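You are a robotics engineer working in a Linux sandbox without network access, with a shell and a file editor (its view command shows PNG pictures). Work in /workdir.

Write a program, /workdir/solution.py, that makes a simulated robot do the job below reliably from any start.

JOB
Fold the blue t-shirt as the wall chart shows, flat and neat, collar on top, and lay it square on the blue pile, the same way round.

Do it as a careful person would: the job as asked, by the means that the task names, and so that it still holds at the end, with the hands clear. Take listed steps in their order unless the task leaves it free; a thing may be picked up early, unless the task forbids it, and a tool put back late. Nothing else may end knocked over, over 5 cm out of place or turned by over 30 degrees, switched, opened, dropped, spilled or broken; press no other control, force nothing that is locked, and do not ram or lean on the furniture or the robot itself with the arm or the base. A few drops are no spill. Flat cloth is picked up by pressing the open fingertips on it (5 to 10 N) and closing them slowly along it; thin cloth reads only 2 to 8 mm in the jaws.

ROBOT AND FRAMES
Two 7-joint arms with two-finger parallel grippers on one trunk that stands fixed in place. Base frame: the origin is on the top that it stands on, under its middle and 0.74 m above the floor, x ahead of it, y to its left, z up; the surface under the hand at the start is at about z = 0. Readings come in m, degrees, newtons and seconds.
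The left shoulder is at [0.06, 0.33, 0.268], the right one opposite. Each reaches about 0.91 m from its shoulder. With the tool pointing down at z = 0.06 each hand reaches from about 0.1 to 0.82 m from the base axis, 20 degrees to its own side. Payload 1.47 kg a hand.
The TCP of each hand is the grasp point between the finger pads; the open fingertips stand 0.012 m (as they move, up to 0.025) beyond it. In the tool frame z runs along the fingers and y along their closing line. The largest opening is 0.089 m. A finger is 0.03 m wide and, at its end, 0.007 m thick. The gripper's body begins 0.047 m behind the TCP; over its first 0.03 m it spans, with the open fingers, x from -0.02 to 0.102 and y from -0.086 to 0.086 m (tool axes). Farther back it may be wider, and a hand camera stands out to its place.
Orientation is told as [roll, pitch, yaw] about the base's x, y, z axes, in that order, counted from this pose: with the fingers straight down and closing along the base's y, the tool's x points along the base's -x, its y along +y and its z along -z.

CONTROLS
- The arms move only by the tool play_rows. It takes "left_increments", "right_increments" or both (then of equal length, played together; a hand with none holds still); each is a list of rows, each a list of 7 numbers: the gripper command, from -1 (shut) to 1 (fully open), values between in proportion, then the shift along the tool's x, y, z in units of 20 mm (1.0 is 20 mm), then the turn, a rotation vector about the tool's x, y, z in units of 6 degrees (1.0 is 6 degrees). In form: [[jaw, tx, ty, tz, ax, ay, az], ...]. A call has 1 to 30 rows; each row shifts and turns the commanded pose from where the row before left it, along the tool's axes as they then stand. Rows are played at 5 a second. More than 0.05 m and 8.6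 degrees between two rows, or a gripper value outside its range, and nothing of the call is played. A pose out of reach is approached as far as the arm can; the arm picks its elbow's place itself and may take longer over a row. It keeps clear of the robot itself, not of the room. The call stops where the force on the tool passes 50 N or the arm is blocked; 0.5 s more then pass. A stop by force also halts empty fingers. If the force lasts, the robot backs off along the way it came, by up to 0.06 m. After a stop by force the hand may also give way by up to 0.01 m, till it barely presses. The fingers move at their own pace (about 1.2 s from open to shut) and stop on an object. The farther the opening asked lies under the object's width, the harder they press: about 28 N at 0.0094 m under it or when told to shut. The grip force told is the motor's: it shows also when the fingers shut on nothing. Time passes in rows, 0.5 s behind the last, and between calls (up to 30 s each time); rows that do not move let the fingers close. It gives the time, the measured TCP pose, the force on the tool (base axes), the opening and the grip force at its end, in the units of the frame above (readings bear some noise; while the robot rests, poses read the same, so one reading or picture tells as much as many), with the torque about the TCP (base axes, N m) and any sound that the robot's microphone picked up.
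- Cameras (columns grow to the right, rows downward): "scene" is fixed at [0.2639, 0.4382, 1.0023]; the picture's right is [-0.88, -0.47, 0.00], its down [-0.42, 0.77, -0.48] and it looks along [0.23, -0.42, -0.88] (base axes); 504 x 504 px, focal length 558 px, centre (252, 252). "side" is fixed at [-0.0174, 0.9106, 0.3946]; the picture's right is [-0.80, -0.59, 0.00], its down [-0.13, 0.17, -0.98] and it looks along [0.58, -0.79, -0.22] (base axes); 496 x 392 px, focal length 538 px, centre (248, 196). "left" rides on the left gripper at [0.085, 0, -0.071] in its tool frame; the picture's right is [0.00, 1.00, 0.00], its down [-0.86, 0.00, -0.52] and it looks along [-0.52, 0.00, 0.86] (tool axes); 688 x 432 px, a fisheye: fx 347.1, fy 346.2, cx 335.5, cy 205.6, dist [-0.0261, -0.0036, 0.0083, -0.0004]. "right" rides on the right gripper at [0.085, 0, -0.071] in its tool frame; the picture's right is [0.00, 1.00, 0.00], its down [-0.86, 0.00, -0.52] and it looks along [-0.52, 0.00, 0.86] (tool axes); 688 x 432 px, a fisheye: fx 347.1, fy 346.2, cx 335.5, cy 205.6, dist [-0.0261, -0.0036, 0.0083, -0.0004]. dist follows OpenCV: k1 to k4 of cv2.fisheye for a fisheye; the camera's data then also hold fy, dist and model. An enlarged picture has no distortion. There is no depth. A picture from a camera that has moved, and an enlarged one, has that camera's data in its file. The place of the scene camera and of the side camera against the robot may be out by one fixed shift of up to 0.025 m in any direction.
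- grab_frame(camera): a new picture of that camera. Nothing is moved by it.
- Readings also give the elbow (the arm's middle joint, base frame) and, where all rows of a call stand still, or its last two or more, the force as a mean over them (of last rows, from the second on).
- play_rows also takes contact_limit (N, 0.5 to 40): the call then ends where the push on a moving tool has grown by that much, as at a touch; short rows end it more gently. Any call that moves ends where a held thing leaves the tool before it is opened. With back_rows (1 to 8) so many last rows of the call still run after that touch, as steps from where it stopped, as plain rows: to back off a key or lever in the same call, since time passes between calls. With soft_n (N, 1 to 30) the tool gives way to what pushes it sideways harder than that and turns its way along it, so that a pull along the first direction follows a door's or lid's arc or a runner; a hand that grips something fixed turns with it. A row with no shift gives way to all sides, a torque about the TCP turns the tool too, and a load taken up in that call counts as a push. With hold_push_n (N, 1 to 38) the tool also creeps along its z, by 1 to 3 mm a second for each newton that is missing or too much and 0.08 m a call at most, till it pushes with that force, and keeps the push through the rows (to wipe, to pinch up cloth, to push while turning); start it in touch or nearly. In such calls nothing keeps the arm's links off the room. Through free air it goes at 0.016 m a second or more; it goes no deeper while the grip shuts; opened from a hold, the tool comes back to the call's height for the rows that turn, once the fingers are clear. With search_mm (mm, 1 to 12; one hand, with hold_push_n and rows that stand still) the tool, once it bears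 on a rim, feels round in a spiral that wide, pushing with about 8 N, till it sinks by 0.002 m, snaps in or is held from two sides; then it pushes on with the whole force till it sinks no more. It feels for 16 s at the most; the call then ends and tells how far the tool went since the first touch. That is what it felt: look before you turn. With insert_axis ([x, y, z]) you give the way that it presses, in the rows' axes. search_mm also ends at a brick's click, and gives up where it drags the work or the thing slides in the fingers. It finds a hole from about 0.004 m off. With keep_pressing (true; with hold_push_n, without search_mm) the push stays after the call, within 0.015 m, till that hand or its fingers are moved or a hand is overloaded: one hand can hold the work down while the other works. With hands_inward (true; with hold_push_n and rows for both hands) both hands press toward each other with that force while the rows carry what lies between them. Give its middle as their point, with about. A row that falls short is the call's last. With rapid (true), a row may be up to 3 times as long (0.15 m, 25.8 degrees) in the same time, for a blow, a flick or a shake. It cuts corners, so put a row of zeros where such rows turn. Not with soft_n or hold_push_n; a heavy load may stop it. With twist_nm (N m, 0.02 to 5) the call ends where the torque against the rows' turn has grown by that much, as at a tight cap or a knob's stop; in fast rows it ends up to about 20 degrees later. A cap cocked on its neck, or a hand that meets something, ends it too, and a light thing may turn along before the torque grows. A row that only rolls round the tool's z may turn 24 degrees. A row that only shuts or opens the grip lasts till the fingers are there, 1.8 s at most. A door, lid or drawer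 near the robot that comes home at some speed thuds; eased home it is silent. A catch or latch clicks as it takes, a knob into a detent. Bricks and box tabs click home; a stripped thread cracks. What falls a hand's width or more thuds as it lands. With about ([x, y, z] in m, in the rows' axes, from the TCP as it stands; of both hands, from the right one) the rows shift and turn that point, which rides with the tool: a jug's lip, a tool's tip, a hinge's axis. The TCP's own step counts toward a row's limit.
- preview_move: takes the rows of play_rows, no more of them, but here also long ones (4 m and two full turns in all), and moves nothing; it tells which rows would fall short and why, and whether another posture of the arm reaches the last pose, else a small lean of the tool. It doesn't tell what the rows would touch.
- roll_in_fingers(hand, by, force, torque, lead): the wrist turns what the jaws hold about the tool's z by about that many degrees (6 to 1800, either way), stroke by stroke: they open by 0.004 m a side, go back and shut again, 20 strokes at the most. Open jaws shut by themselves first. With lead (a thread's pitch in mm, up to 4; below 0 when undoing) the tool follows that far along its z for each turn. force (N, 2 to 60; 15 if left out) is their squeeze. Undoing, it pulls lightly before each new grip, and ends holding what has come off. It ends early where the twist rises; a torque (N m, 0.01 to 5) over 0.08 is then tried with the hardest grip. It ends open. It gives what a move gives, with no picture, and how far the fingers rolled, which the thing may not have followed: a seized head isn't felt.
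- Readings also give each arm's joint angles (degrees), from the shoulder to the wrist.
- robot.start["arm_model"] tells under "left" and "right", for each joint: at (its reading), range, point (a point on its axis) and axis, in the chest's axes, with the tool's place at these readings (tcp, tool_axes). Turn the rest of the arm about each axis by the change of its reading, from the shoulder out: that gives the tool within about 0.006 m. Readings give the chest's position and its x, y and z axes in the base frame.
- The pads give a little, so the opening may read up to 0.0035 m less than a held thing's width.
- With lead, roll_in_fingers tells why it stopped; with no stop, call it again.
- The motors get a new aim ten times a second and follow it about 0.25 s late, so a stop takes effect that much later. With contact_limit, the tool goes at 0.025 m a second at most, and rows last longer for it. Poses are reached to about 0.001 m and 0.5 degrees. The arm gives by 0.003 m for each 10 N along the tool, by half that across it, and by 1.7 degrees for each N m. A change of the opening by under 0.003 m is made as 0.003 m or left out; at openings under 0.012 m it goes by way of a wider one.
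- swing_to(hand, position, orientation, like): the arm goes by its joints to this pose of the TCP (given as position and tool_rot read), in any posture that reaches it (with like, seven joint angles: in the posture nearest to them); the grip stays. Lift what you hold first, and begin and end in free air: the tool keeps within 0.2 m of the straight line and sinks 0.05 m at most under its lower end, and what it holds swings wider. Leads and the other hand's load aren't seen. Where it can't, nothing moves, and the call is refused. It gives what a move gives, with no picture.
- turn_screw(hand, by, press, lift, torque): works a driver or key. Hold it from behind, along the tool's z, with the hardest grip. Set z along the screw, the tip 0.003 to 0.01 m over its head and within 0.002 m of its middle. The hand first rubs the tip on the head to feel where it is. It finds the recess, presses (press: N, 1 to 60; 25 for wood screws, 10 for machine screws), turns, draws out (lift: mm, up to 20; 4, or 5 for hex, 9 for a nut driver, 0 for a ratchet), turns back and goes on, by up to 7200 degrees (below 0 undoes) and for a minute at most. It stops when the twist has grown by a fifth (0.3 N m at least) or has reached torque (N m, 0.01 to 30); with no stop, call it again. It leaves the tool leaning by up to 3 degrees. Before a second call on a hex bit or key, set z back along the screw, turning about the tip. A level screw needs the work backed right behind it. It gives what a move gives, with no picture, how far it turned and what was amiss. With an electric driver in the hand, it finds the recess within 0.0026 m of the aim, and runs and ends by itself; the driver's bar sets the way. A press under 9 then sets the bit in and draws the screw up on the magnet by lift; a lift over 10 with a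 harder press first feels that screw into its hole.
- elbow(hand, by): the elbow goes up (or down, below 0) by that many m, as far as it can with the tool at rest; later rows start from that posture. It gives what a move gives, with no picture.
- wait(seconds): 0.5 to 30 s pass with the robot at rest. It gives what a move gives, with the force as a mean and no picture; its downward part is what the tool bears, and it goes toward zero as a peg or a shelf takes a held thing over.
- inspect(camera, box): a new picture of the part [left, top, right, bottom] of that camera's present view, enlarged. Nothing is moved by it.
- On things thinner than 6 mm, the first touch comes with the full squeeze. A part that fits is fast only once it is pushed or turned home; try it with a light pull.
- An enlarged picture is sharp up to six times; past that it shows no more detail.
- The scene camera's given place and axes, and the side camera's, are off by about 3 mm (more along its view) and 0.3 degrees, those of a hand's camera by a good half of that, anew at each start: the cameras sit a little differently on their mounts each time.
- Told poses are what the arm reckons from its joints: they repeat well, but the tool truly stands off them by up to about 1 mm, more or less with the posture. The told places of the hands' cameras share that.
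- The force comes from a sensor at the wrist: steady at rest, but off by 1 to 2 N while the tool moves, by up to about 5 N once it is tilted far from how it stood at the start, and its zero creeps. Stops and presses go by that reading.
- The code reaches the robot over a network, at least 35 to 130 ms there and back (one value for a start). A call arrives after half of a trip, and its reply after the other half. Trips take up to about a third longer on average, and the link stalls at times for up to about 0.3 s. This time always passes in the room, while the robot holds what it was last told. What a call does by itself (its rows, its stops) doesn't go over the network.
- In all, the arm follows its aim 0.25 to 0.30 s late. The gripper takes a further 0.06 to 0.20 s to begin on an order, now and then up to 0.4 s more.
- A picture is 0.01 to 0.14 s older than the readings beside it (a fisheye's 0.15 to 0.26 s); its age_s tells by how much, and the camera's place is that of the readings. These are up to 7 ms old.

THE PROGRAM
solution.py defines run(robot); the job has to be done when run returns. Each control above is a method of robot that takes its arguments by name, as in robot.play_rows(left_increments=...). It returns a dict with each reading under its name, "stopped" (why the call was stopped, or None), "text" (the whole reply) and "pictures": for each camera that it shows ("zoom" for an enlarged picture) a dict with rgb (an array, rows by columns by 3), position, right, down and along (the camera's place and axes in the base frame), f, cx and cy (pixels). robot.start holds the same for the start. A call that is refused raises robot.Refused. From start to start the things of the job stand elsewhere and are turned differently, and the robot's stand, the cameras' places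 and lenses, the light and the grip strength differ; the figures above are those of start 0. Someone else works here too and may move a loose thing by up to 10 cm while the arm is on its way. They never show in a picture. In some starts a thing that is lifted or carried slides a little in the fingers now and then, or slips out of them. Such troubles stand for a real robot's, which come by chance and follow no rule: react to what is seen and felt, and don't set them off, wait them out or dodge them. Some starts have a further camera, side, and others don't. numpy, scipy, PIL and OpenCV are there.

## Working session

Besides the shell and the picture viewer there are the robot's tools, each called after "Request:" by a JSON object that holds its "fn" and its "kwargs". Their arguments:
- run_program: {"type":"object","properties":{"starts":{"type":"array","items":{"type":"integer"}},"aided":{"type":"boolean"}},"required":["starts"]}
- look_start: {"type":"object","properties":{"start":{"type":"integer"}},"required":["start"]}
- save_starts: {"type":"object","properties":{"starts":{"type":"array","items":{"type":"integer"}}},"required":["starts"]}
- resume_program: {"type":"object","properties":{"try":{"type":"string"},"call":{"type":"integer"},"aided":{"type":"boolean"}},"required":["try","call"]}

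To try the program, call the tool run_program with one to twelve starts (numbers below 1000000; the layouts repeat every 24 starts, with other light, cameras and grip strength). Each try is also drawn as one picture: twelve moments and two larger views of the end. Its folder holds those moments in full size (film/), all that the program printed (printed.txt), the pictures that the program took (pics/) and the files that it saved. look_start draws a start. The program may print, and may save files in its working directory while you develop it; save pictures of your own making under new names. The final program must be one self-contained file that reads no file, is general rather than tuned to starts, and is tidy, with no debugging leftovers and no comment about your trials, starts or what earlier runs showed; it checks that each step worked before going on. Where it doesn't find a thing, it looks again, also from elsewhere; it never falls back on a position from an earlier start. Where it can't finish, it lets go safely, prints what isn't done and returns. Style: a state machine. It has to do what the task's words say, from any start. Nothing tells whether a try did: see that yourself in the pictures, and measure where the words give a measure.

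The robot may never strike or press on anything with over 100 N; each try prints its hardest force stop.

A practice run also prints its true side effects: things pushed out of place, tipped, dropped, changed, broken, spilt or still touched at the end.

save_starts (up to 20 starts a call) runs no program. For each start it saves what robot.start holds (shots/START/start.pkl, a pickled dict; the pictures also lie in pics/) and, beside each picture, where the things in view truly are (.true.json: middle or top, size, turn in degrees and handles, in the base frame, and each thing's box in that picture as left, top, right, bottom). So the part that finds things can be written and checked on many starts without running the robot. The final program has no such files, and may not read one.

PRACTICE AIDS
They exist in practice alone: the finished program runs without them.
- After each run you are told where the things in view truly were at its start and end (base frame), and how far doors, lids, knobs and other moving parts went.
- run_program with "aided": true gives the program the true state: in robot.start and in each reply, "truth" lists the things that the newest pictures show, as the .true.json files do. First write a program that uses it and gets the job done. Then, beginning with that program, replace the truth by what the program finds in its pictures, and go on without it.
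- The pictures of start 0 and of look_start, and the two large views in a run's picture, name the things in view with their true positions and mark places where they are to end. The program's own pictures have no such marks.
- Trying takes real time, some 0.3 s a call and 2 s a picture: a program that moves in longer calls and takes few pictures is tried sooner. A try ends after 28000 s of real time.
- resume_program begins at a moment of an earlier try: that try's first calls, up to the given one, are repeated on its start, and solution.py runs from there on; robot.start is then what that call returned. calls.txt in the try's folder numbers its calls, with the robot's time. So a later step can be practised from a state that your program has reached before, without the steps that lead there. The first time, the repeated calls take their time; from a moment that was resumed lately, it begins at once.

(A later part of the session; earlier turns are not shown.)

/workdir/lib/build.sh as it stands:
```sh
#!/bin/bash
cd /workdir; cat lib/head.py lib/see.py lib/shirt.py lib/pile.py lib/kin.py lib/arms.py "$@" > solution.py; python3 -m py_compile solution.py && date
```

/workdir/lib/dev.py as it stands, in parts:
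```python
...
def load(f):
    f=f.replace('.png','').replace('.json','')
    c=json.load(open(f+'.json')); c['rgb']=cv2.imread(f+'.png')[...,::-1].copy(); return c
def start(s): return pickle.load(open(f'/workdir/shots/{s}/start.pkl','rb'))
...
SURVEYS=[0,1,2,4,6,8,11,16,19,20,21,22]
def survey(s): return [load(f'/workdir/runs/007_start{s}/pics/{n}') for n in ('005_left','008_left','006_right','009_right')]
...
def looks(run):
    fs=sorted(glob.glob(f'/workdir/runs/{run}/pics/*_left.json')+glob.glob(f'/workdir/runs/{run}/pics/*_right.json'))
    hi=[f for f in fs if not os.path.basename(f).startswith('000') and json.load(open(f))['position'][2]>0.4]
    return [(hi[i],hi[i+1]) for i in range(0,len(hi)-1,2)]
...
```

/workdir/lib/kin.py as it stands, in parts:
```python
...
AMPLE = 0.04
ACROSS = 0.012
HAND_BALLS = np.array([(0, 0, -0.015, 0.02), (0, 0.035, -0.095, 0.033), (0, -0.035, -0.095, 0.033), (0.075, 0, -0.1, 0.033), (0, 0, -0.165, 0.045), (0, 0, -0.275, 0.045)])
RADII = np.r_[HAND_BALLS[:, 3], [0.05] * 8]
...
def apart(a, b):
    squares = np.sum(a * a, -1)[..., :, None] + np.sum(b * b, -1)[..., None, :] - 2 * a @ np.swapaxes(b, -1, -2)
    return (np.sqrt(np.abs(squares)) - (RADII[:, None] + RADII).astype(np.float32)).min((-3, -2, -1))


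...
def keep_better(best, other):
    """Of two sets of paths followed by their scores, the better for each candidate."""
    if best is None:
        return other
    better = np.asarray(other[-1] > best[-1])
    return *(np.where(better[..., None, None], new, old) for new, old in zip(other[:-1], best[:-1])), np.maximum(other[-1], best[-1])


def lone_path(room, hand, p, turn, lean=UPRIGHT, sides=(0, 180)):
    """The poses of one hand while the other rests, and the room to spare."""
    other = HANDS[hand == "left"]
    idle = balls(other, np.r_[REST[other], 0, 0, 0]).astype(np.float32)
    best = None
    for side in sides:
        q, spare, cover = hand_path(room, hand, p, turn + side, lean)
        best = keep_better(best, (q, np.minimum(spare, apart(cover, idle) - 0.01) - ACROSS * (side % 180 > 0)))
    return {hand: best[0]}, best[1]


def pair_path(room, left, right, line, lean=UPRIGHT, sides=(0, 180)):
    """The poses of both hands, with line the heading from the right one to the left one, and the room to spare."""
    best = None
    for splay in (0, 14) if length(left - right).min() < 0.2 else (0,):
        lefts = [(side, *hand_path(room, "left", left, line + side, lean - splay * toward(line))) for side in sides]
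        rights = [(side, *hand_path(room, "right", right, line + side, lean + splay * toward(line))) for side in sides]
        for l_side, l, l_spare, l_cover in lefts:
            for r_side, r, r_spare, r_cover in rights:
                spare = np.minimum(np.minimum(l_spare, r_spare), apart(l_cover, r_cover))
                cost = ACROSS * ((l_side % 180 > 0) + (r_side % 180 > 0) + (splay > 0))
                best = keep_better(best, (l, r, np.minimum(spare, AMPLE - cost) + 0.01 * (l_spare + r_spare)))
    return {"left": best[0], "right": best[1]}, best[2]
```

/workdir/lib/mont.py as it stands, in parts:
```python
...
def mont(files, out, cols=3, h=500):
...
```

```bash
cd /workdir; python3 - <<'EOF'
s=open('lib/kin.py').read()
s=s.replace("np.minimum(spare, apart(cover, idle) - 0.01) - ACROSS * (side % 180 > 0))","np.minimum(np.minimum(spare, apart(cover, idle) - 0.01), CAPS[int(side % 180 > 0)]) + 0.01 * spare)")
s=s.replace('''                cost = ACROSS * ((l_side % 180 > 0) + (r_side % 180 > 0) + (splay > 0))
                best = keep_better(best, (l, r, np.minimum(spare, AMPLE - cost) + 0.01 * (l_spare + r_spare)))''','''                cap = CAPS[(l_side % 180 > 0) + (r_side % 180 > 0) + (splay > 0)]
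                best = keep_better(best, (l, r, np.minimum(spare, cap) + 0.01 * (l_spare + r_spare)))''')
s=s.replace("ACROSS = 0.012\n","CAPS = (AMPLE, 0.017, 0.014, 0.011)\n")
open('lib/kin.py','w').write(s)
EOF
lib/build.sh lib/job2.py; python3 t6.py 3 5 0 4 8 11 19 20 21 22 1 16 | cut -c1-170
```

```text
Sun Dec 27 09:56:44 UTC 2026Traceback (most recent call last):
  File "/workdir/t6.py", line 42, in <module>
    for n in sys.argv[1:]: test(int(n))
                           ~~~~^^^^^^^^
  File "/workdir/t6.py", line 39, in test
    t=time.time(); M=Mock(n,shapes); P.run(M)
                     ~~~~^^^^^^^^^^
  File "/workdir/lib/mock.py", line 12, in __init__
    v=D.View(D.survey(n)[:2]); s.bg=v.rgb.copy(); s.bare=np.median(v.rgb[v.bare],0); s.sv=D.survey(n)
             ~~~~~~~~^^^
  File "/workdir/lib/dev.py", line 19, in survey
    def survey(s): return [load(f'/workdir/runs/007_start{s}/pics/{n}') for n in ('005_left','008_left','006_right','009_right')]
                           ~~~~^^^^^^^^^^^^^^^^^^^^^^^^^^^^^^^^^^^^^^^^
  File "/workdir/lib/dev.py", line 6, in load
    c=json.load(open(f+'.json')); c['rgb']=cv2.imread(f+'.png')[...,::-1].copy(); return c
                ~~~~^^^^^^^^^^^
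FileNotFoundError: [Errno 2] No such file or directory: '/workdir/runs/007_start3/pics/005_left.json'
```

```bash
cd /workdir; python3 - <<'EOF'
s=open('lib/dev.py').read()
s=s.replace("def survey(s): return [","def survey(s):\n    if s not in SURVEYS: return [load(f) for f in looks(f'008_start{s}')[0]]\n    return [")
open('lib/dev.py','w').write(s)
EOF
python3 t6.py 5 0 4 8 11 19 20 21 22 1 16 | cut -c1-150 | grep -v '^[0-9]* {'
```

```text
J7 left 176 10.200000000000003
J7 left 176 10.200000000000003
J7 left 176 10.200000000000003
J7 left 175 19.400000000000002
J7 left 176 19.400000000000002
J7 left 177 19.400000000000002
J7 left 178 19.400000000000002
J7 left 178 19.400000000000002
J7 left 178 19.400000000000002
J7 left 177 19.400000000000002
J7 left 177 19.400000000000002
J7 left 176 19.400000000000002
J7 left 175 19.400000000000002
===== 5 9 s 256 sim
STRING left [0.306 0.022] [  0.38   0.43 -90.  ] [0.034 0.03  0.035]
RELAY spread [ 0.372 -0.007] [0.382 0.431] [  0.56   0.19 170.  ] [0.027 0.03 ]
RELAY top [0.591 0.417] [0.267 0.131] [  0.4    0.25 270.  ] [0.032 0.03  0.036] expect (array([ 0.402, -0.07 , 90.782]), np.True_) turns [[-139.0, 0.
RELAY hem [ 0.265 -0.052] [ 0.541 -0.048] [  0.22   0.27 -50.  ] [0.018 0.028 0.026] expect (array([  0.208,   0.285, -49.892]), np.True_) turns [[1.0
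RELAY hem [0.326 0.359] [0.115 0.182] [  0.22   0.27 -50.  ] [0.028 0.022 0.026] expect (array([  0.207,   0.285, -49.868]), np.True_) turns [[-140.0,
RELAY hem [0.326 0.359] [0.115 0.182] [ 0.14  0.07 10.  ] [0.028 0.023 0.024] expect (array([ 0.12 ,  0.066, 10.098]), np.True_) turns [[-140.0, 0.0, 
RELAY hem [0.115 0.204] [ 0.164 -0.066] [ 0.14  0.07 10.  ] [0.022 0.023 0.026] expect (array([0.12 , 0.066, 9.899]), np.True_) turns [[-80.0, -5.0, 2
RELAY hem [0.117 0.206] [ 0.164 -0.065] [  0.22   0.27 -50.  ] [0.027 0.024 0.024] expect (array([  0.206,   0.286, -50.113]), np.True_) turns [[-80.0
RELAY hem [0.324 0.359] [0.114 0.183] [ 0.14  0.07 10.  ] [0.026 0.023 0.026] expect (array([ 0.121,  0.066, 10.059]), np.True_) turns [[-140.0, 0.0, 

===== 0 13 s 250 sim
STRING left [0.245 0.126] [  0.54   0.51 -90.  ] [0.036 0.03  0.035]
RELAY spread [0.531 0.073] [0.543 0.511] [  0.58   0.29 180.  ] [0.035 0.03 ]
RELAY top [0.301 0.398] [0.572 0.06 ] [  0.56   0.29 170.  ] [0.03  0.03  0.026] expect (array([  0.245,   0.348, -10.663]), np.True_) turns [[-51.0, 
RELAY hem [0.29  0.479] [0.239 0.209] [  0.64   0.37 180.  ] [ 0.007  0.03  -0.032  0.005] expect (array([   0.659,    0.37 , -179.925]), np.False_) t
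RELAY top [0.34  0.549] [0.34  0.189] [  0.56   0.29 170.  ] [0.035 0.03  0.026] expect (array([  0.246,   0.347, -10.163]), np.True_) turns [[-90.0, 
RELAY hem [0.29  0.479] [0.241 0.208] [0.18 0.27 0.  ] [0.017 0.029 0.018] expect (array([ 0.161,  0.27 , -0.011]), np.True_) turns [[170.0, 0.0, 0.0]
RELAY top [0.482 0.451] [0.48  0.091] [  0.56   0.27 170.  ] [0.035 0.03  0.026] expect (array([ 0.244,  0.324, -9.777]), np.True_) turns [[90.0, 0.0,
RELAY hem [0.286 0.456] [0.241 0.186] [0.18 0.27 0.  ] [0.017 0.029 0.018] expect (array([ 0.161,  0.27 , -0.17 ]), np.True_) turns [[170.0, 0.0, 0.0]
RELAY top [0.481 0.449] [0.481 0.089] [  0.56   0.29 170.  ] [0.032 0.03  0.026] expect (array([  0.244,   0.346, -10.192]), np.True_) turns [[-90.0, 

J7 left -176 194.19999999999996
J7 left -177 194.19999999999996
J7 left -177 194.19999999999996
J7 left -178 194.19999999999996
J7 left -178 194.19999999999996
J7 left -178 194.19999999999996
J7 left -178 194.19999999999996
J7 left -178 194.19999999999996
J7 left -177 194.19999999999996
J7 left -176 194.19999999999996
J7 left -175 225.19999999999996
J7 left -176 225.19999999999996
J7 left -177 225.19999999999996
J7 left -177 225.19999999999996
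J7 left -178 225.19999999999996
J7 left -178 225.19999999999996
J7 left -178 225.19999999999996
J7 left -178 225.19999999999996
J7 left -177 225.19999999999996
J7 left -176 225.19999999999996
J7 left -175 225.19999999999996
===== 4 14 s 263 sim
STRING left [0.407 0.189] [  0.48   0.39 -90.  ] [0.035 0.03  0.035]
RELAY spread [ 0.472 -0.046] [0.483 0.392] [  0.56   0.29 180.  ] [0.02 0.03]
RELAY top [0.281 0.398] [0.552 0.06 ] [  0.56   0.31 180.  ] [0.019 0.03  0.018] expect (array([ 0.24 ,  0.312, -0.673]), np.True_) turns [[-51.0, -7.
RELAY hem [0.262 0.45 ] [0.257 0.176] [  0.36   0.47 -80.  ] [0.017 0.028 0.018] expect (array([  0.357,   0.489, -79.932]), np.True_) turns [[-1.0, -
RELAY top [0.589 0.196] [0.235 0.144] [  0.56   0.35 180.  ] [0.014 0.03  0.018] expect (array([0.237, 0.342, 1.643]), np.True_) turns [[-172.0, 0.0, 
RELAY hem [0.252 0.479] [0.261 0.206] [  0.36   0.47 -80.  ] [0.017 0.024 0.018] expect (array([  0.357,   0.489, -80.166]), np.True_) turns [[2.0, -4
RELAY side [0.496 0.493] [0.589 0.204] [  0.4    0.47 -90.  ] [0.018 0.026 0.018] expect (array([   0.591,    0.337, -171.932]), np.False_) turns [[-7
RELAY hem [0.553 0.47 ] [0.592 0.199] [  0.36   0.47 -80.  ] [0.017 0.03  0.018] expect (array([  0.356,   0.489, -79.905]), np.True_) turns [[-82.0, 
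RELAY top [0.589 0.197] [0.235 0.144] [  0.56   0.35 180.  ] [0.014 0.03  0.018] expect (array([0.237, 0.342, 1.661]), np.True_) turns [[-172.0, 0.0, 

J7 right 176 209.80000000000004
J7 right 178 209.80000000000004
J7 right 179 209.80000000000004
J7 right 179 209.80000000000004
J7 right 179 209.80000000000004
J7 right 178 209.80000000000004
J7 right 177 209.80000000000004
===== 8 4 s 219 sim
STRING left [0.225 0.338] [  0.48   0.39 -90.  ] [0.017 0.03  0.035]
RELAY spread [ 0.472 -0.047] [0.482 0.391] [  0.58   0.35 180.  ] [0.035 0.03 ]
RELAY top [0.301 0.458] [0.572 0.12 ] [  0.6    0.37 180.  ] [0.03 0.03 0.03] expect (array([ 0.28 ,  0.372, -0.69 ]), np.True_) turns [[129.0, 0.0, 0
RELAY hem [0.302 0.51 ] [0.297 0.236] [  0.66   0.31 170.  ] [0.016 0.003 0.006 0.015] expect (array([  0.679,   0.307, 169.955]), np.False_) turns [[
FOLD hem ['left', 'right'] [[0.016, 0.065], [0.016, -0.065]] [[0.398, 0.065], [0.398, -0.065]] 0.005924938647727487 [[80.0, 0.0, -0.0], [80.0, 0.0, -0
TURN collar [  0.292   0.066 206.043] -0.04383743947885326 [[80.0, -0.0, -0.0], [116.0, 0.0, -0.0]] [[80.0, 0.0, 0.0], [116.0, -0.0, 0.0]]

===== 11 16 s 563 sim
STRING left [0.138 0.051] [  0.4    0.39 -90.  ] [0.034 0.03  0.035]
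RELAY spread [ 0.392 -0.047] [0.403 0.392] [  0.5    0.29 180.  ] [-0.021  0.023]
STRING left [ 0.399 -0.066] [  0.4    0.37 -90.  ] [0.032 0.03  0.035]
RELAY spread [ 0.392 -0.067] [0.403 0.372] [  0.5    0.29 180.  ] [-0.021  0.023]
STRING left [ 0.399 -0.086] [  0.4    0.37 -90.  ] [0.033 0.03  0.035]
RELAY spread [ 0.392 -0.067] [0.403 0.372] [  0.5    0.29 180.  ] [-0.021  0.023]
STRING left [ 0.399 -0.086] [  0.4    0.37 -90.  ] [0.033 0.03  0.035]
RELAY spread [ 0.392 -0.067] [0.403 0.372] [  0.5    0.29 180.  ] [-0.021  0.023]
STRING left [ 0.399 -0.086] [  0.4    0.37 -90.  ] [0.033 0.03  0.035]
RELAY spread [ 0.392 -0.067] [0.403 0.372] [  0.5    0.29 180.  ] [-0.021  0.023]
STRING left [ 0.399 -0.086] [  0.4    0.37 -90.  ] [0.033 0.03  0.035]
RELAY spread [ 0.392 -0.067] [0.403 0.372] [  0.5    0.29 180.  ] [-0.021  0.023]
STRING left [ 0.399 -0.086] [  0.4    0.37 -90.  ] [0.033 0.03  0.035]
RELAY spread [ 0.392 -0.067] [0.403 0.372] [  0.5    0.29 180.  ] [-0.021  0.023]
STRING left [ 0.399 -0.086] [  0.4    0.37 -90.  ] [0.033 0.03  0.035]
RELAY spread [ 0.392 -0.067] [0.403 0.372] [  0.5    0.29 180.  ] [-0.021  0.023]
STRING left [ 0.399 -0.086] [  0.4    0.37 -90.  ] [0.033 0.03  0.035]
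RELAY spread [ 0.392 -0.067] [0.403 0.372] [  0.5    0.29 180.  ] [-0.021  0.023]
STRING left [ 0.399 -0.086] [  0.4    0.37 -90.  ] [0.033 0.03  0.035]
RELAY spread [ 0.392 -0.067] [0.403 0.372] [  0.5    0.29 180.  ] [-0.021  0.023]
STRING left [ 0.399 -0.086] [  0.4    0.37 -90.  ] [0.033 0.03  0.035]
RELAY spread [ 0.392 -0.067] [0.403 0.372] [  0.5    0.29 180.  ] [-0.021  0.023]
STRING left [ 0.399 -0.086] [  0.4    0.37 -90.  ] [0.033 0.03  0.035]
RELAY spread [ 0.392 -0.067] [0.403 0.372] [  0.5    0.29 180.  ] [-0.021  0.023]
STRING left [ 0.399 -0.086] [  0.4    0.37 -90.  ] [0.033 0.03  0.035]
RELAY spread [ 0.392 -0.067] [0.403 0.372] [  0.5    0.29 180.  ] [-0.021  0.023]
STRING left [ 0.399 -0.086] [  0.4    0.37 -90.  ] [0.033 0.03  0.035]
RELAY spread [ 0.392 -0.067] [0.403 0.372] [  0.5    0.29 180.  ] [-0.021  0.023]
STRING left [ 0.399 -0.086] [  0.4    0.37 -90.  ] [0.033 0.03  0.035]
RELAY spread [ 0.392 -0.067] [0.403 0.372] [  0.5    0.29 180.  ] [-0.021  0.023]
STRING left [ 0.399 -0.086] [  0.4    0.37 -90.  ] [0.033 0.03  0.035]
RELAY spread [ 0.392 -0.067] [0.403 0.372] [  0.5    0.29 180.  ] [-0.021  0.023]
STRING left [ 0.399 -0.086] [  0.4    0.37 -90.  ] [0.033 0.03  0.035]
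RELAY spread [ 0.392 -0.067] [0.403 0.372] [  0.5    0.29 180.  ] [-0.021  0.023]
STRING left [ 0.399 -0.086] [  0.4    0.37 -90.  ] [0.033 0.03  0.035]
RELAY spread [ 0.392 -0.067] [0.403 0.372] [  0.5    0.29 180.  ] [-0.021  0.023]
STRING left [ 0.399 -0.086] [  0.4    0.37 -90.  ] [0.033 0.03  0.035]
RELAY spread [ 0.392 -0.067] [0.403 0.372] [  0.5    0.29 180.  ] [-0.021  0.023]
STRING left [ 0.399 -0.086] [  0.4    0.37 -90.  ] [0.033 0.03  0.035]
RELAY spread [ 0.392 -0.067] [0.403 0.372] [  0.5    0.29 180.  ] [-0.021  0.023]
STRING left [ 0.399 -0.086] [  0.4    0.37 -90.  ] [0.033 0.03  0.035]
RELAY spread [ 0.392 -0.067] [0.403 0.372] [  0.5    0.29 180.  ] [-0.021  0.023]
STRING left [ 0.399 -0.086] [  0.4    0.37 -90.  ] [0.033 0.03  0.035]

===== 19 4 s 208 sim
STRING left [0.505 0.181] [  0.46   0.37 -90.  ] [0.035 0.03  0.035]
RELAY spread [ 0.452 -0.067] [0.463 0.372] [  0.64   0.21 180.  ] [0.035 0.03 ]
RELAY top [0.632 0.44 ] [0.361 0.101] [  0.62   0.25 180.  ] [0.032 0.03  0.035] expect (array([0.3  , 0.247, 0.764]), np.True_) turns [[-129.0, 0.0, 
RELAY hem [0.318 0.385] [0.322 0.11 ] [  0.62   0.19 160.  ] [0.018 0.03  0.018 0.029] expect (array([  0.638,   0.183, 159.96 ]), np.False_) turns [[
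FOLD hem ['left', 'right'] [[0.016, 0.065], [0.016, -0.065]] [[0.399, 0.065], [0.399, -0.065]] 0.01771957525605281 [[70.0, -5.0, -13.0], [70.0, -5.0, 
TURN collar [  0.315  -0.076 187.404] -0.028934669583025933 [[70.0, -3.0, -8.0], [97.0, 0.0, -0.0]] [[70.0, 0.0, 0.0], [97.0, -0.0, 0.0]]

===== 20 5 s 229 sim
STRING left [0.299 0.216] [  0.34   0.53 -90.  ] [0.035 0.03  0.036]
RELAY spread [0.332 0.093] [0.342 0.532] [  0.62   0.25 180.  ] [0.035 0.03 ]
RELAY top [0.341 0.358] [0.612 0.02 ] [  0.58   0.23 170.  ] [0.034 0.03  0.035] expect (array([  0.265,   0.288, -10.684]), np.True_) turns [[129.0, 
RELAY hem [0.31  0.419] [0.259 0.149] [  0.62   0.17 160.  ] [0.011 0.03  0.022 0.031] expect (array([  0.638,   0.164, 160.088]), np.False_) turns [[
FOLD hem ['left', 'right'] [[0.018, 0.065], [0.018, -0.065]] [[0.396, 0.065], [0.396, -0.065]] 2.148077546437215e-05 [[70.0, -5.0, -13.0], [70.0, 4.0,
TURN fold [ 0.327 -0.167 34.54 ] 0.01756864089055297 [[70.0, -5.0, -13.0], [85.0, 33.0, 5.0]] [[70.0, 5.0, 13.0], [125.0, 9.0, 26.0]]

J7 left 175 126.39999999999998
J7 left 181 126.39999999999998
J7 left 185 126.39999999999998
J7 left 188 126.39999999999998
J7 left 190 126.39999999999998
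J7 left 191 126.39999999999998
J7 left 191 130.99999999999997
J7 left 191 130.99999999999997
J7 left 191 130.99999999999997
J7 left 191 130.99999999999997
J7 left 191 130.99999999999997
J7 left 191 130.99999999999997
J7 left 190 130.99999999999997
J7 left 190 130.99999999999997
J7 left 189 130.99999999999997
J7 left 189 130.99999999999997
J7 left 188 130.99999999999997
J7 left 187 130.99999999999997
J7 left 187 130.99999999999997
J7 left 185 130.99999999999997
J7 left 184 130.99999999999997
J7 left 182 130.99999999999997
J7 left 178 130.99999999999997
J7 left 175 130.99999999999997
J7 left 188 146.4
J7 left 188 148.4
J7 left 187 148.4
J7 left 186 148.4
J7 left 186 148.4
J7 left 185 148.4
J7 left 185 148.4
J7 left 184 148.4
J7 left 184 148.4
J7 left 184 148.4
J7 left 184 148.4
J7 left 185 148.4
J7 left 185 148.4
J7 left 185 148.4
J7 left 185 151.6
J7 left 185 151.6
J7 left 185 152.6
J7 left 185 152.6
J7 left 186 152.6
J7 left 187 152.6
J7 left 187 152.6
J7 left 188 152.6
J7 left 188 154.4
J7 left 188 154.4
J7 left 188 154.4
J7 left 189 154.4
J7 left 189 154.4
J7 left 189 154.4
J7 left 189 154.4
J7 left 190 154.4
J7 left 190 154.4
J7 left 191 154.4
J7 left 191 154.4
J7 left 192 154.4
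J7 left 192 154.4
J7 left 192 154.4
J7 left 192 154.4
J7 left 192 154.4
J7 left 191 154.4
J7 left 191 154.4
J7 left 191 154.4
J7 left 191 158.8
J7 left 191 158.8
J7 left 191 158.8
J7 left 191 158.8
J7 left 191 158.8
J7 left 191 158.8
J7 left 190 158.8
J7 left 190 158.8
J7 left 189 158.8
J7 left 189 158.8
J7 left 188 158.8
J7 left 187 158.8
J7 left 187 158.8
J7 left 185 158.8
J7 left 184 158.8
J7 left 182 158.8
J7 left 178 158.8
J7 left 175 158.8
J7 left 189 174.20000000000005
J7 left 188 176.20000000000005
J7 left 188 176.20000000000005
J7 left 187 176.20000000000005
J7 left 186 176.20000000000005
J7 left 186 176.20000000000005
J7 left 185 176.20000000000005
J7 left 185 176.20000000000005
J7 left 185 176.20000000000005
J7 left 185 176.20000000000005
J7 left 185 176.20000000000005
J7 left 185 176.20000000000005
J7 left 185 176.20000000000005
J7 left 185 176.20000000000005
J7 left 185 179.40000000000003
J7 left 185 179.40000000000003
J7 left 185 180.40000000000003
J7 left 186 180.40000000000003
J7 left 186 180.40000000000003
J7 left 187 180.40000000000003
J7 left 188 180.40000000000003
J7 left 189 180.40000000000003
J7 left 189 182.20000000000005
J7 left 189 182.20000000000005
J7 left 189 182.20000000000005
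J7 left 189 182.20000000000005
J7 left 189 182.20000000000005
J7 left 189 182.20000000000005
J7 left 189 182.20000000000005
J7 left 190 182.20000000000005
J7 left 190 182.20000000000005
J7 left 191 182.20000000000005
J7 left 192 182.20000000000005
J7 left 192 182.20000000000005
J7 left 192 182.20000000000005
J7 left 192 182.20000000000005
J7 left 192 182.20000000000005
J7 left 192 182.20000000000005
J7 left 191 182.20000000000005
J7 left 191 182.20000000000005
J7 left 191 182.20000000000005
J7 left 191 186.60000000000005
J7 left 191 186.60000000000005
J7 left 191 186.60000000000005
J7 left 191 186.60000000000005
J7 left 191 186.60000000000005
J7 left 191 186.60000000000005
J7 left 190 186.60000000000005
J7 left 190 186.60000000000005
J7 left 189 186.60000000000005
J7 left 189 186.60000000000005
J7 left 188 186.60000000000005
J7 left 187 186.60000000000005
J7 left 187 186.60000000000005
J7 left 185 186.60000000000005
J7 left 184 186.60000000000005
J7 left 182 186.60000000000005
J7 left 178 186.60000000000005
J7 left 175 186.60000000000005
J7 left 189 202.00000000000009
J7 left 188 204.00000000000009
J7 left 188 204.00000000000009
J7 left 187 204.00000000000009
J7 left 186 204.00000000000009
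J7 left 186 204.00000000000009
J7 left 185 204.00000000000009
J7 left 185 204.00000000000009
J7 left 185 204.00000000000009
J7 left 185 204.00000000000009
J7 left 185 204.00000000000009
J7 left 185 204.00000000000009
J7 left 185 204.00000000000009
J7 left 185 204.00000000000009
J7 left 185 207.20000000000007
J7 left 185 207.20000000000007
J7 left 185 208.20000000000007
J7 left 186 208.20000000000007
J7 left 187 208.20000000000007
J7 left 187 208.20000000000007
J7 left 188 208.20000000000007
J7 left 189 208.20000000000007
J7 left 189 210.00000000000009
J7 left 189 210.00000000000009
J7 left 189 210.00000000000009
J7 left 189 210.00000000000009
J7 left 189 210.00000000000009
J7 left 189 210.00000000000009
J7 left 190 210.00000000000009
J7 left 190 210.00000000000009
J7 left 191 210.00000000000009
J7 left 191 210.00000000000009
J7 left 192 210.00000000000009
J7 left 192 210.00000000000009
J7 left 192 210.00000000000009
J7 left 192 210.00000000000009
J7 left 192 210.00000000000009
J7 left 192 210.00000000000009
J7 left 191 210.00000000000009
J7 left 191 210.00000000000009
J7 left 191 210.00000000000009
J7 left 191 214.4000000000001
J7 left 191 214.4000000000001
J7 left 191 214.4000000000001
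J7 left 191 214.4000000000001
J7 left 191 214.4000000000001
J7 left 191 214.4000000000001
J7 left 190 214.4000000000001
J7 left 190 214.4000000000001
J7 left 189 214.4000000000001
J7 left 189 214.4000000000001
J7 left 188 214.4000000000001
J7 left 188 214.4000000000001
J7 left 187 214.4000000000001
J7 left 186 214.4000000000001
J7 left 184 214.4000000000001
J7 left 182 214.4000000000001
J7 left 179 214.4000000000001
J7 left 175 214.4000000000001
===== 21 18 s 255 sim
STRING left [0.457 0.199] [  0.52   0.43 -90.  ] [0.035 0.03  0.035]
RELAY spread [ 0.512 -0.007] [0.523 0.432] [  0.56   0.25 170.  ] [0.028 0.03 ]
RELAY top [0.591 0.477] [0.267 0.191] [  0.6    0.27 180.  ] [0.024 0.03  0.03 ] expect (array([0.28 , 0.268, 0.803]), np.True_) turns [[-139.0, 0.0, 
RELAY hem [0.298 0.405] [0.302 0.13 ] [  0.4    0.45 -80.  ] [0.022 0.03  0.018] expect (array([  0.397,   0.469, -79.868]), np.True_) turns [[-89.0, 
RELAY hem [0.536 0.473] [0.265 0.426] [0.18 0.27 0.  ] [0.01  0.03  0.018] expect (array([0.16 , 0.27 , 0.156]), np.True_) turns [[100.0, 0.0, 0.0], [
RELAY hem [0.18  0.409] [0.179 0.134] [0.18 0.27 0.  ] [0.017 0.03  0.018] expect (array([0.16 , 0.269, 0.23 ]), np.True_) turns [[180.0, -26.0, 0.0],
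RELAY hem [0.18  0.407] [0.179 0.132] [0.18 0.27 0.  ] [0.016 0.03  0.018] expect (array([0.16 , 0.27 , 0.217]), np.True_) turns [[180.0, -26.0, 0.0],
RELAY hem [0.179 0.406] [0.179 0.132] [0.18 0.27 0.  ] [0.016 0.03  0.018] expect (array([0.16 , 0.27 , 0.205]), np.True_) turns [[180.0, -26.0, -0.0]
RELAY top [0.478 0.451] [0.482 0.091] [  0.6    0.31 180.  ] [0.024 0.03  0.03 ] expect (array([ 0.28 ,  0.313, -0.404]), np.True_) turns [[-89.0, 0.0

J7 left 182 32.8
J7 left 180 34.599999999999994
J7 left 179 34.599999999999994
J7 left 177 34.599999999999994
J7 left 177 34.599999999999994
J7 left 176 34.599999999999994
J7 left 177 34.599999999999994
J7 left 177 34.599999999999994
J7 left 179 34.599999999999994
J7 left 180 34.599999999999994
J7 left 181 34.599999999999994
J7 left 181 34.599999999999994
J7 left 181 37.39999999999999
J7 left 181 37.39999999999999
J7 left 181 38.39999999999999
J7 left 181 38.39999999999999
J7 left 181 38.39999999999999
J7 left 182 38.39999999999999
J7 left 182 38.39999999999999
J7 left 182 38.39999999999999
J7 left 182 40.19999999999999
J7 left 182 40.19999999999999
J7 left 181 40.19999999999999
J7 left 181 40.19999999999999
J7 left 181 40.19999999999999
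J7 left 182 40.19999999999999
J7 left 184 40.19999999999999
J7 left 186 40.19999999999999
J7 left 188 40.19999999999999
J7 left 190 40.19999999999999
J7 left 192 40.19999999999999
J7 left 192 40.19999999999999
J7 left 193 40.19999999999999
J7 left 193 40.19999999999999
J7 left 193 40.19999999999999
J7 left 193 43.79999999999999
J7 left 193 43.79999999999999
J7 left 193 43.79999999999999
J7 left 193 43.79999999999999
J7 left 193 43.79999999999999
J7 left 192 43.79999999999999
J7 left 192 43.79999999999999
J7 left 191 43.79999999999999
J7 left 190 43.79999999999999
J7 left 189 43.79999999999999
J7 left 188 43.79999999999999
J7 left 186 43.79999999999999
J7 left 183 43.79999999999999
J7 left 180 43.79999999999999
J7 left 179 43.79999999999999
J7 left 179 47.39999999999999
J7 left 179 48.19999999999999
J7 left 179 48.19999999999999
J7 left 179 48.19999999999999
J7 left 178 49.39999999999999
J7 left 177 49.39999999999999
J7 left 177 49.39999999999999
J7 left 177 49.39999999999999
J7 left 177 49.39999999999999
J7 left 178 49.39999999999999
J7 left 178 49.39999999999999
J7 left 179 49.39999999999999
J7 left 179 49.39999999999999
===== 22 4 s 189 sim
STRING left [0.234 0.012] [  0.36   0.47 -90.  ] [0.031 0.03  0.035]
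RELAY spread [0.352 0.033] [0.362 0.472] [  0.18   0.17 -10.  ] [0.016 0.03 ]
RELAY side [0.435 0.015] [ 0.144 -0.063] [  0.38   0.37 260.  ] [0.016 0.02  0.023] expect (array([   0.564,    0.204, -175.429]), np.False_) turns [[
FOLD hem ['left', 'right'] [[0.016, 0.065], [0.016, -0.065]] [[0.399, 0.065], [0.399, -0.065]] 0.017561458620173283 [[95.0, 1.0, -14.0], [95.0, -24.0,
TURN collar [  0.432  -0.174 183.876] -0.01968978014094283 [[-85.0, -2.0, 28.0], [-86.0, 1.0, -14.0]] [[-85.0, -1.0, 14.0], [-86.0, -1.0, 14.0]]

J7 left 177 258.59999999999997
J7 left 180 258.59999999999997
J7 left 182 258.59999999999997
J7 left 183 258.59999999999997
J7 left 183 263.2
J7 left 184 263.2
J7 left 184 263.2
J7 left 184 263.2
J7 left 184 263.2
J7 left 183 263.2
J7 left 183 263.2
J7 left 183 263.2
J7 left 183 265.4
J7 left 184 266.2
J7 left 184 266.2
J7 left 184 266.2
J7 left 185 267.4
J7 left 187 267.4
J7 left 188 267.4
J7 left 188 267.4
J7 left 189 267.4
J7 left 188 267.4
J7 left 188 267.4
J7 left 186 267.4
J7 left 184 267.4
===== 1 9 s 275 sim
STRING right [0.278 0.145] [  0.42  -0.47 120.  ] [0.017 0.02  0.036]
RELAY spread [ 0.426 -0.468] [ 0.208 -0.086] [ 0.44 -0.47 40.  ] [ 0.008 -0.027]
RELAY side [ 0.594 -0.209] [ 0.293 -0.285] [  0.66  -0.17 150.  ] [ 0.017 -0.033  0.034] expect (array([ 0.439, -0.29 , 73.965]), np.True_) turns [[-1
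RELAY hem [ 0.312 -0.232] [ 0.576 -0.309] [  0.68  -0.17 160.  ] [ 0.022 -0.044 -0.009] expect (array([  0.699,  -0.177, 159.73 ]), np.True_) turns [[
RELAY hem [ 0.728 -0.041] [ 0.633 -0.301] [  0.62  -0.15 160.  ] [ 0.006 -0.046  0.03   0.025] expect (array([  0.638,  -0.155, 159.605]), np.False_) 
FOLD hem ['left', 'right'] [[0.016, 0.065], [0.016, -0.065]] [[0.137, 0.065], [0.137, -0.065]] 0.034989711796451786 [[70.0, 0.0, -0.0], [70.0, 0.0, -0
TURN collar [  0.492  -0.063 250.766] 0.00931302894058699 [[70.0, -5.0, -13.0], [116.0, 13.0, -5.0]] [[-110.0, 4.0, 11.0], [-19.0, -13.0, 5.0]]

===== 16 6 s 268 sim
STRING right [0.307 0.069] [  0.34  -0.35 110.  ] [0.022 0.03  0.036]
RELAY spread [ 0.337 -0.352] [0.198 0.064] [ 0.44 -0.47 40.  ] [ 0.018 -0.027]
STRING right [ 0.628 -0.238] [  0.42  -0.45 120.  ] [0.032 0.03  0.036]
RELAY spread [ 0.423 -0.449] [ 0.209 -0.066] [ 0.44 -0.47 40.  ] [ 0.018 -0.028]
STRING right [ 0.628 -0.238] [  0.42  -0.45 120.  ] [0.032 0.03  0.036]
RELAY spread [ 0.423 -0.449] [ 0.209 -0.066] [ 0.44 -0.47 40.  ] [ 0.018 -0.028]
STRING right [ 0.628 -0.238] [  0.42  -0.45 120.  ] [0.032 0.03  0.036]
RELAY spread [ 0.423 -0.449] [ 0.209 -0.066] [ 0.44 -0.47 40.  ] [ 0.018 -0.028]
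STRING right [ 0.628 -0.238] [  0.42  -0.45 120.  ] [0.032 0.03  0.036]
RELAY spread [ 0.423 -0.449] [ 0.209 -0.066] [ 0.44 -0.47 40.  ] [ 0.018 -0.028]
```

```bash
cd /workdir; python3 - <<'EOF'
from lib.dev import *
print([j['range'] for j in start(0)['arm_model']['left']['joints']] if 'joints' in start(0)['arm_model']['left'] else start(0)['arm_model']['left'])
mont(['runs/008_start18/pics/000_scene.png','runs/008_start18/pics/000_side.png','shots/1/pics/000_scene.png'],'v/a.png',3,450)
EOF
```

```text
{'at': [-25.65, -13.77, 6.2, 122.76, 1.56, 70.95, 159.82], 'range': [[-175.0, 175.0], [-116.0, 118.0], [-175.0, 175.0], [-3.0, 181.0], [-175.0, 175.0], [-95.0, 178.0], [-175.0, 175.0]], 'point': [[0.06, 0.33, 0.0], [0.06, 0.33, 0.0], [-0.0029, 0.2998, 0.2846], [0.0453, 0.3166, 0.297], [0.3737, 0.4348, 0.2584], [0.3737, 0.4348, 0.2584], [0.445, 0.461, 0.1614]], 'axis': [[0.0, 0.0, -1.0], [-0.4329, 0.9014, 0.0], [0.2146, 0.103, -0.9713], [-0.3358, 0.9416, 0.0257], [-0.8874, -0.3254, 0.3265], [-0.3443, 0.9389, -0.0001], [0.0001, 0.0001, 1.0]], 'slides': [False, False, False, False, False, False, False], 'tcp': [0.445, 0.461, 0.0116], 'tool_axes': [[-1.0, 0.0007, 0.0001], [0.0007, 1.0, -0.0001], [-0.0001, -0.0001, -1.0]]}
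```

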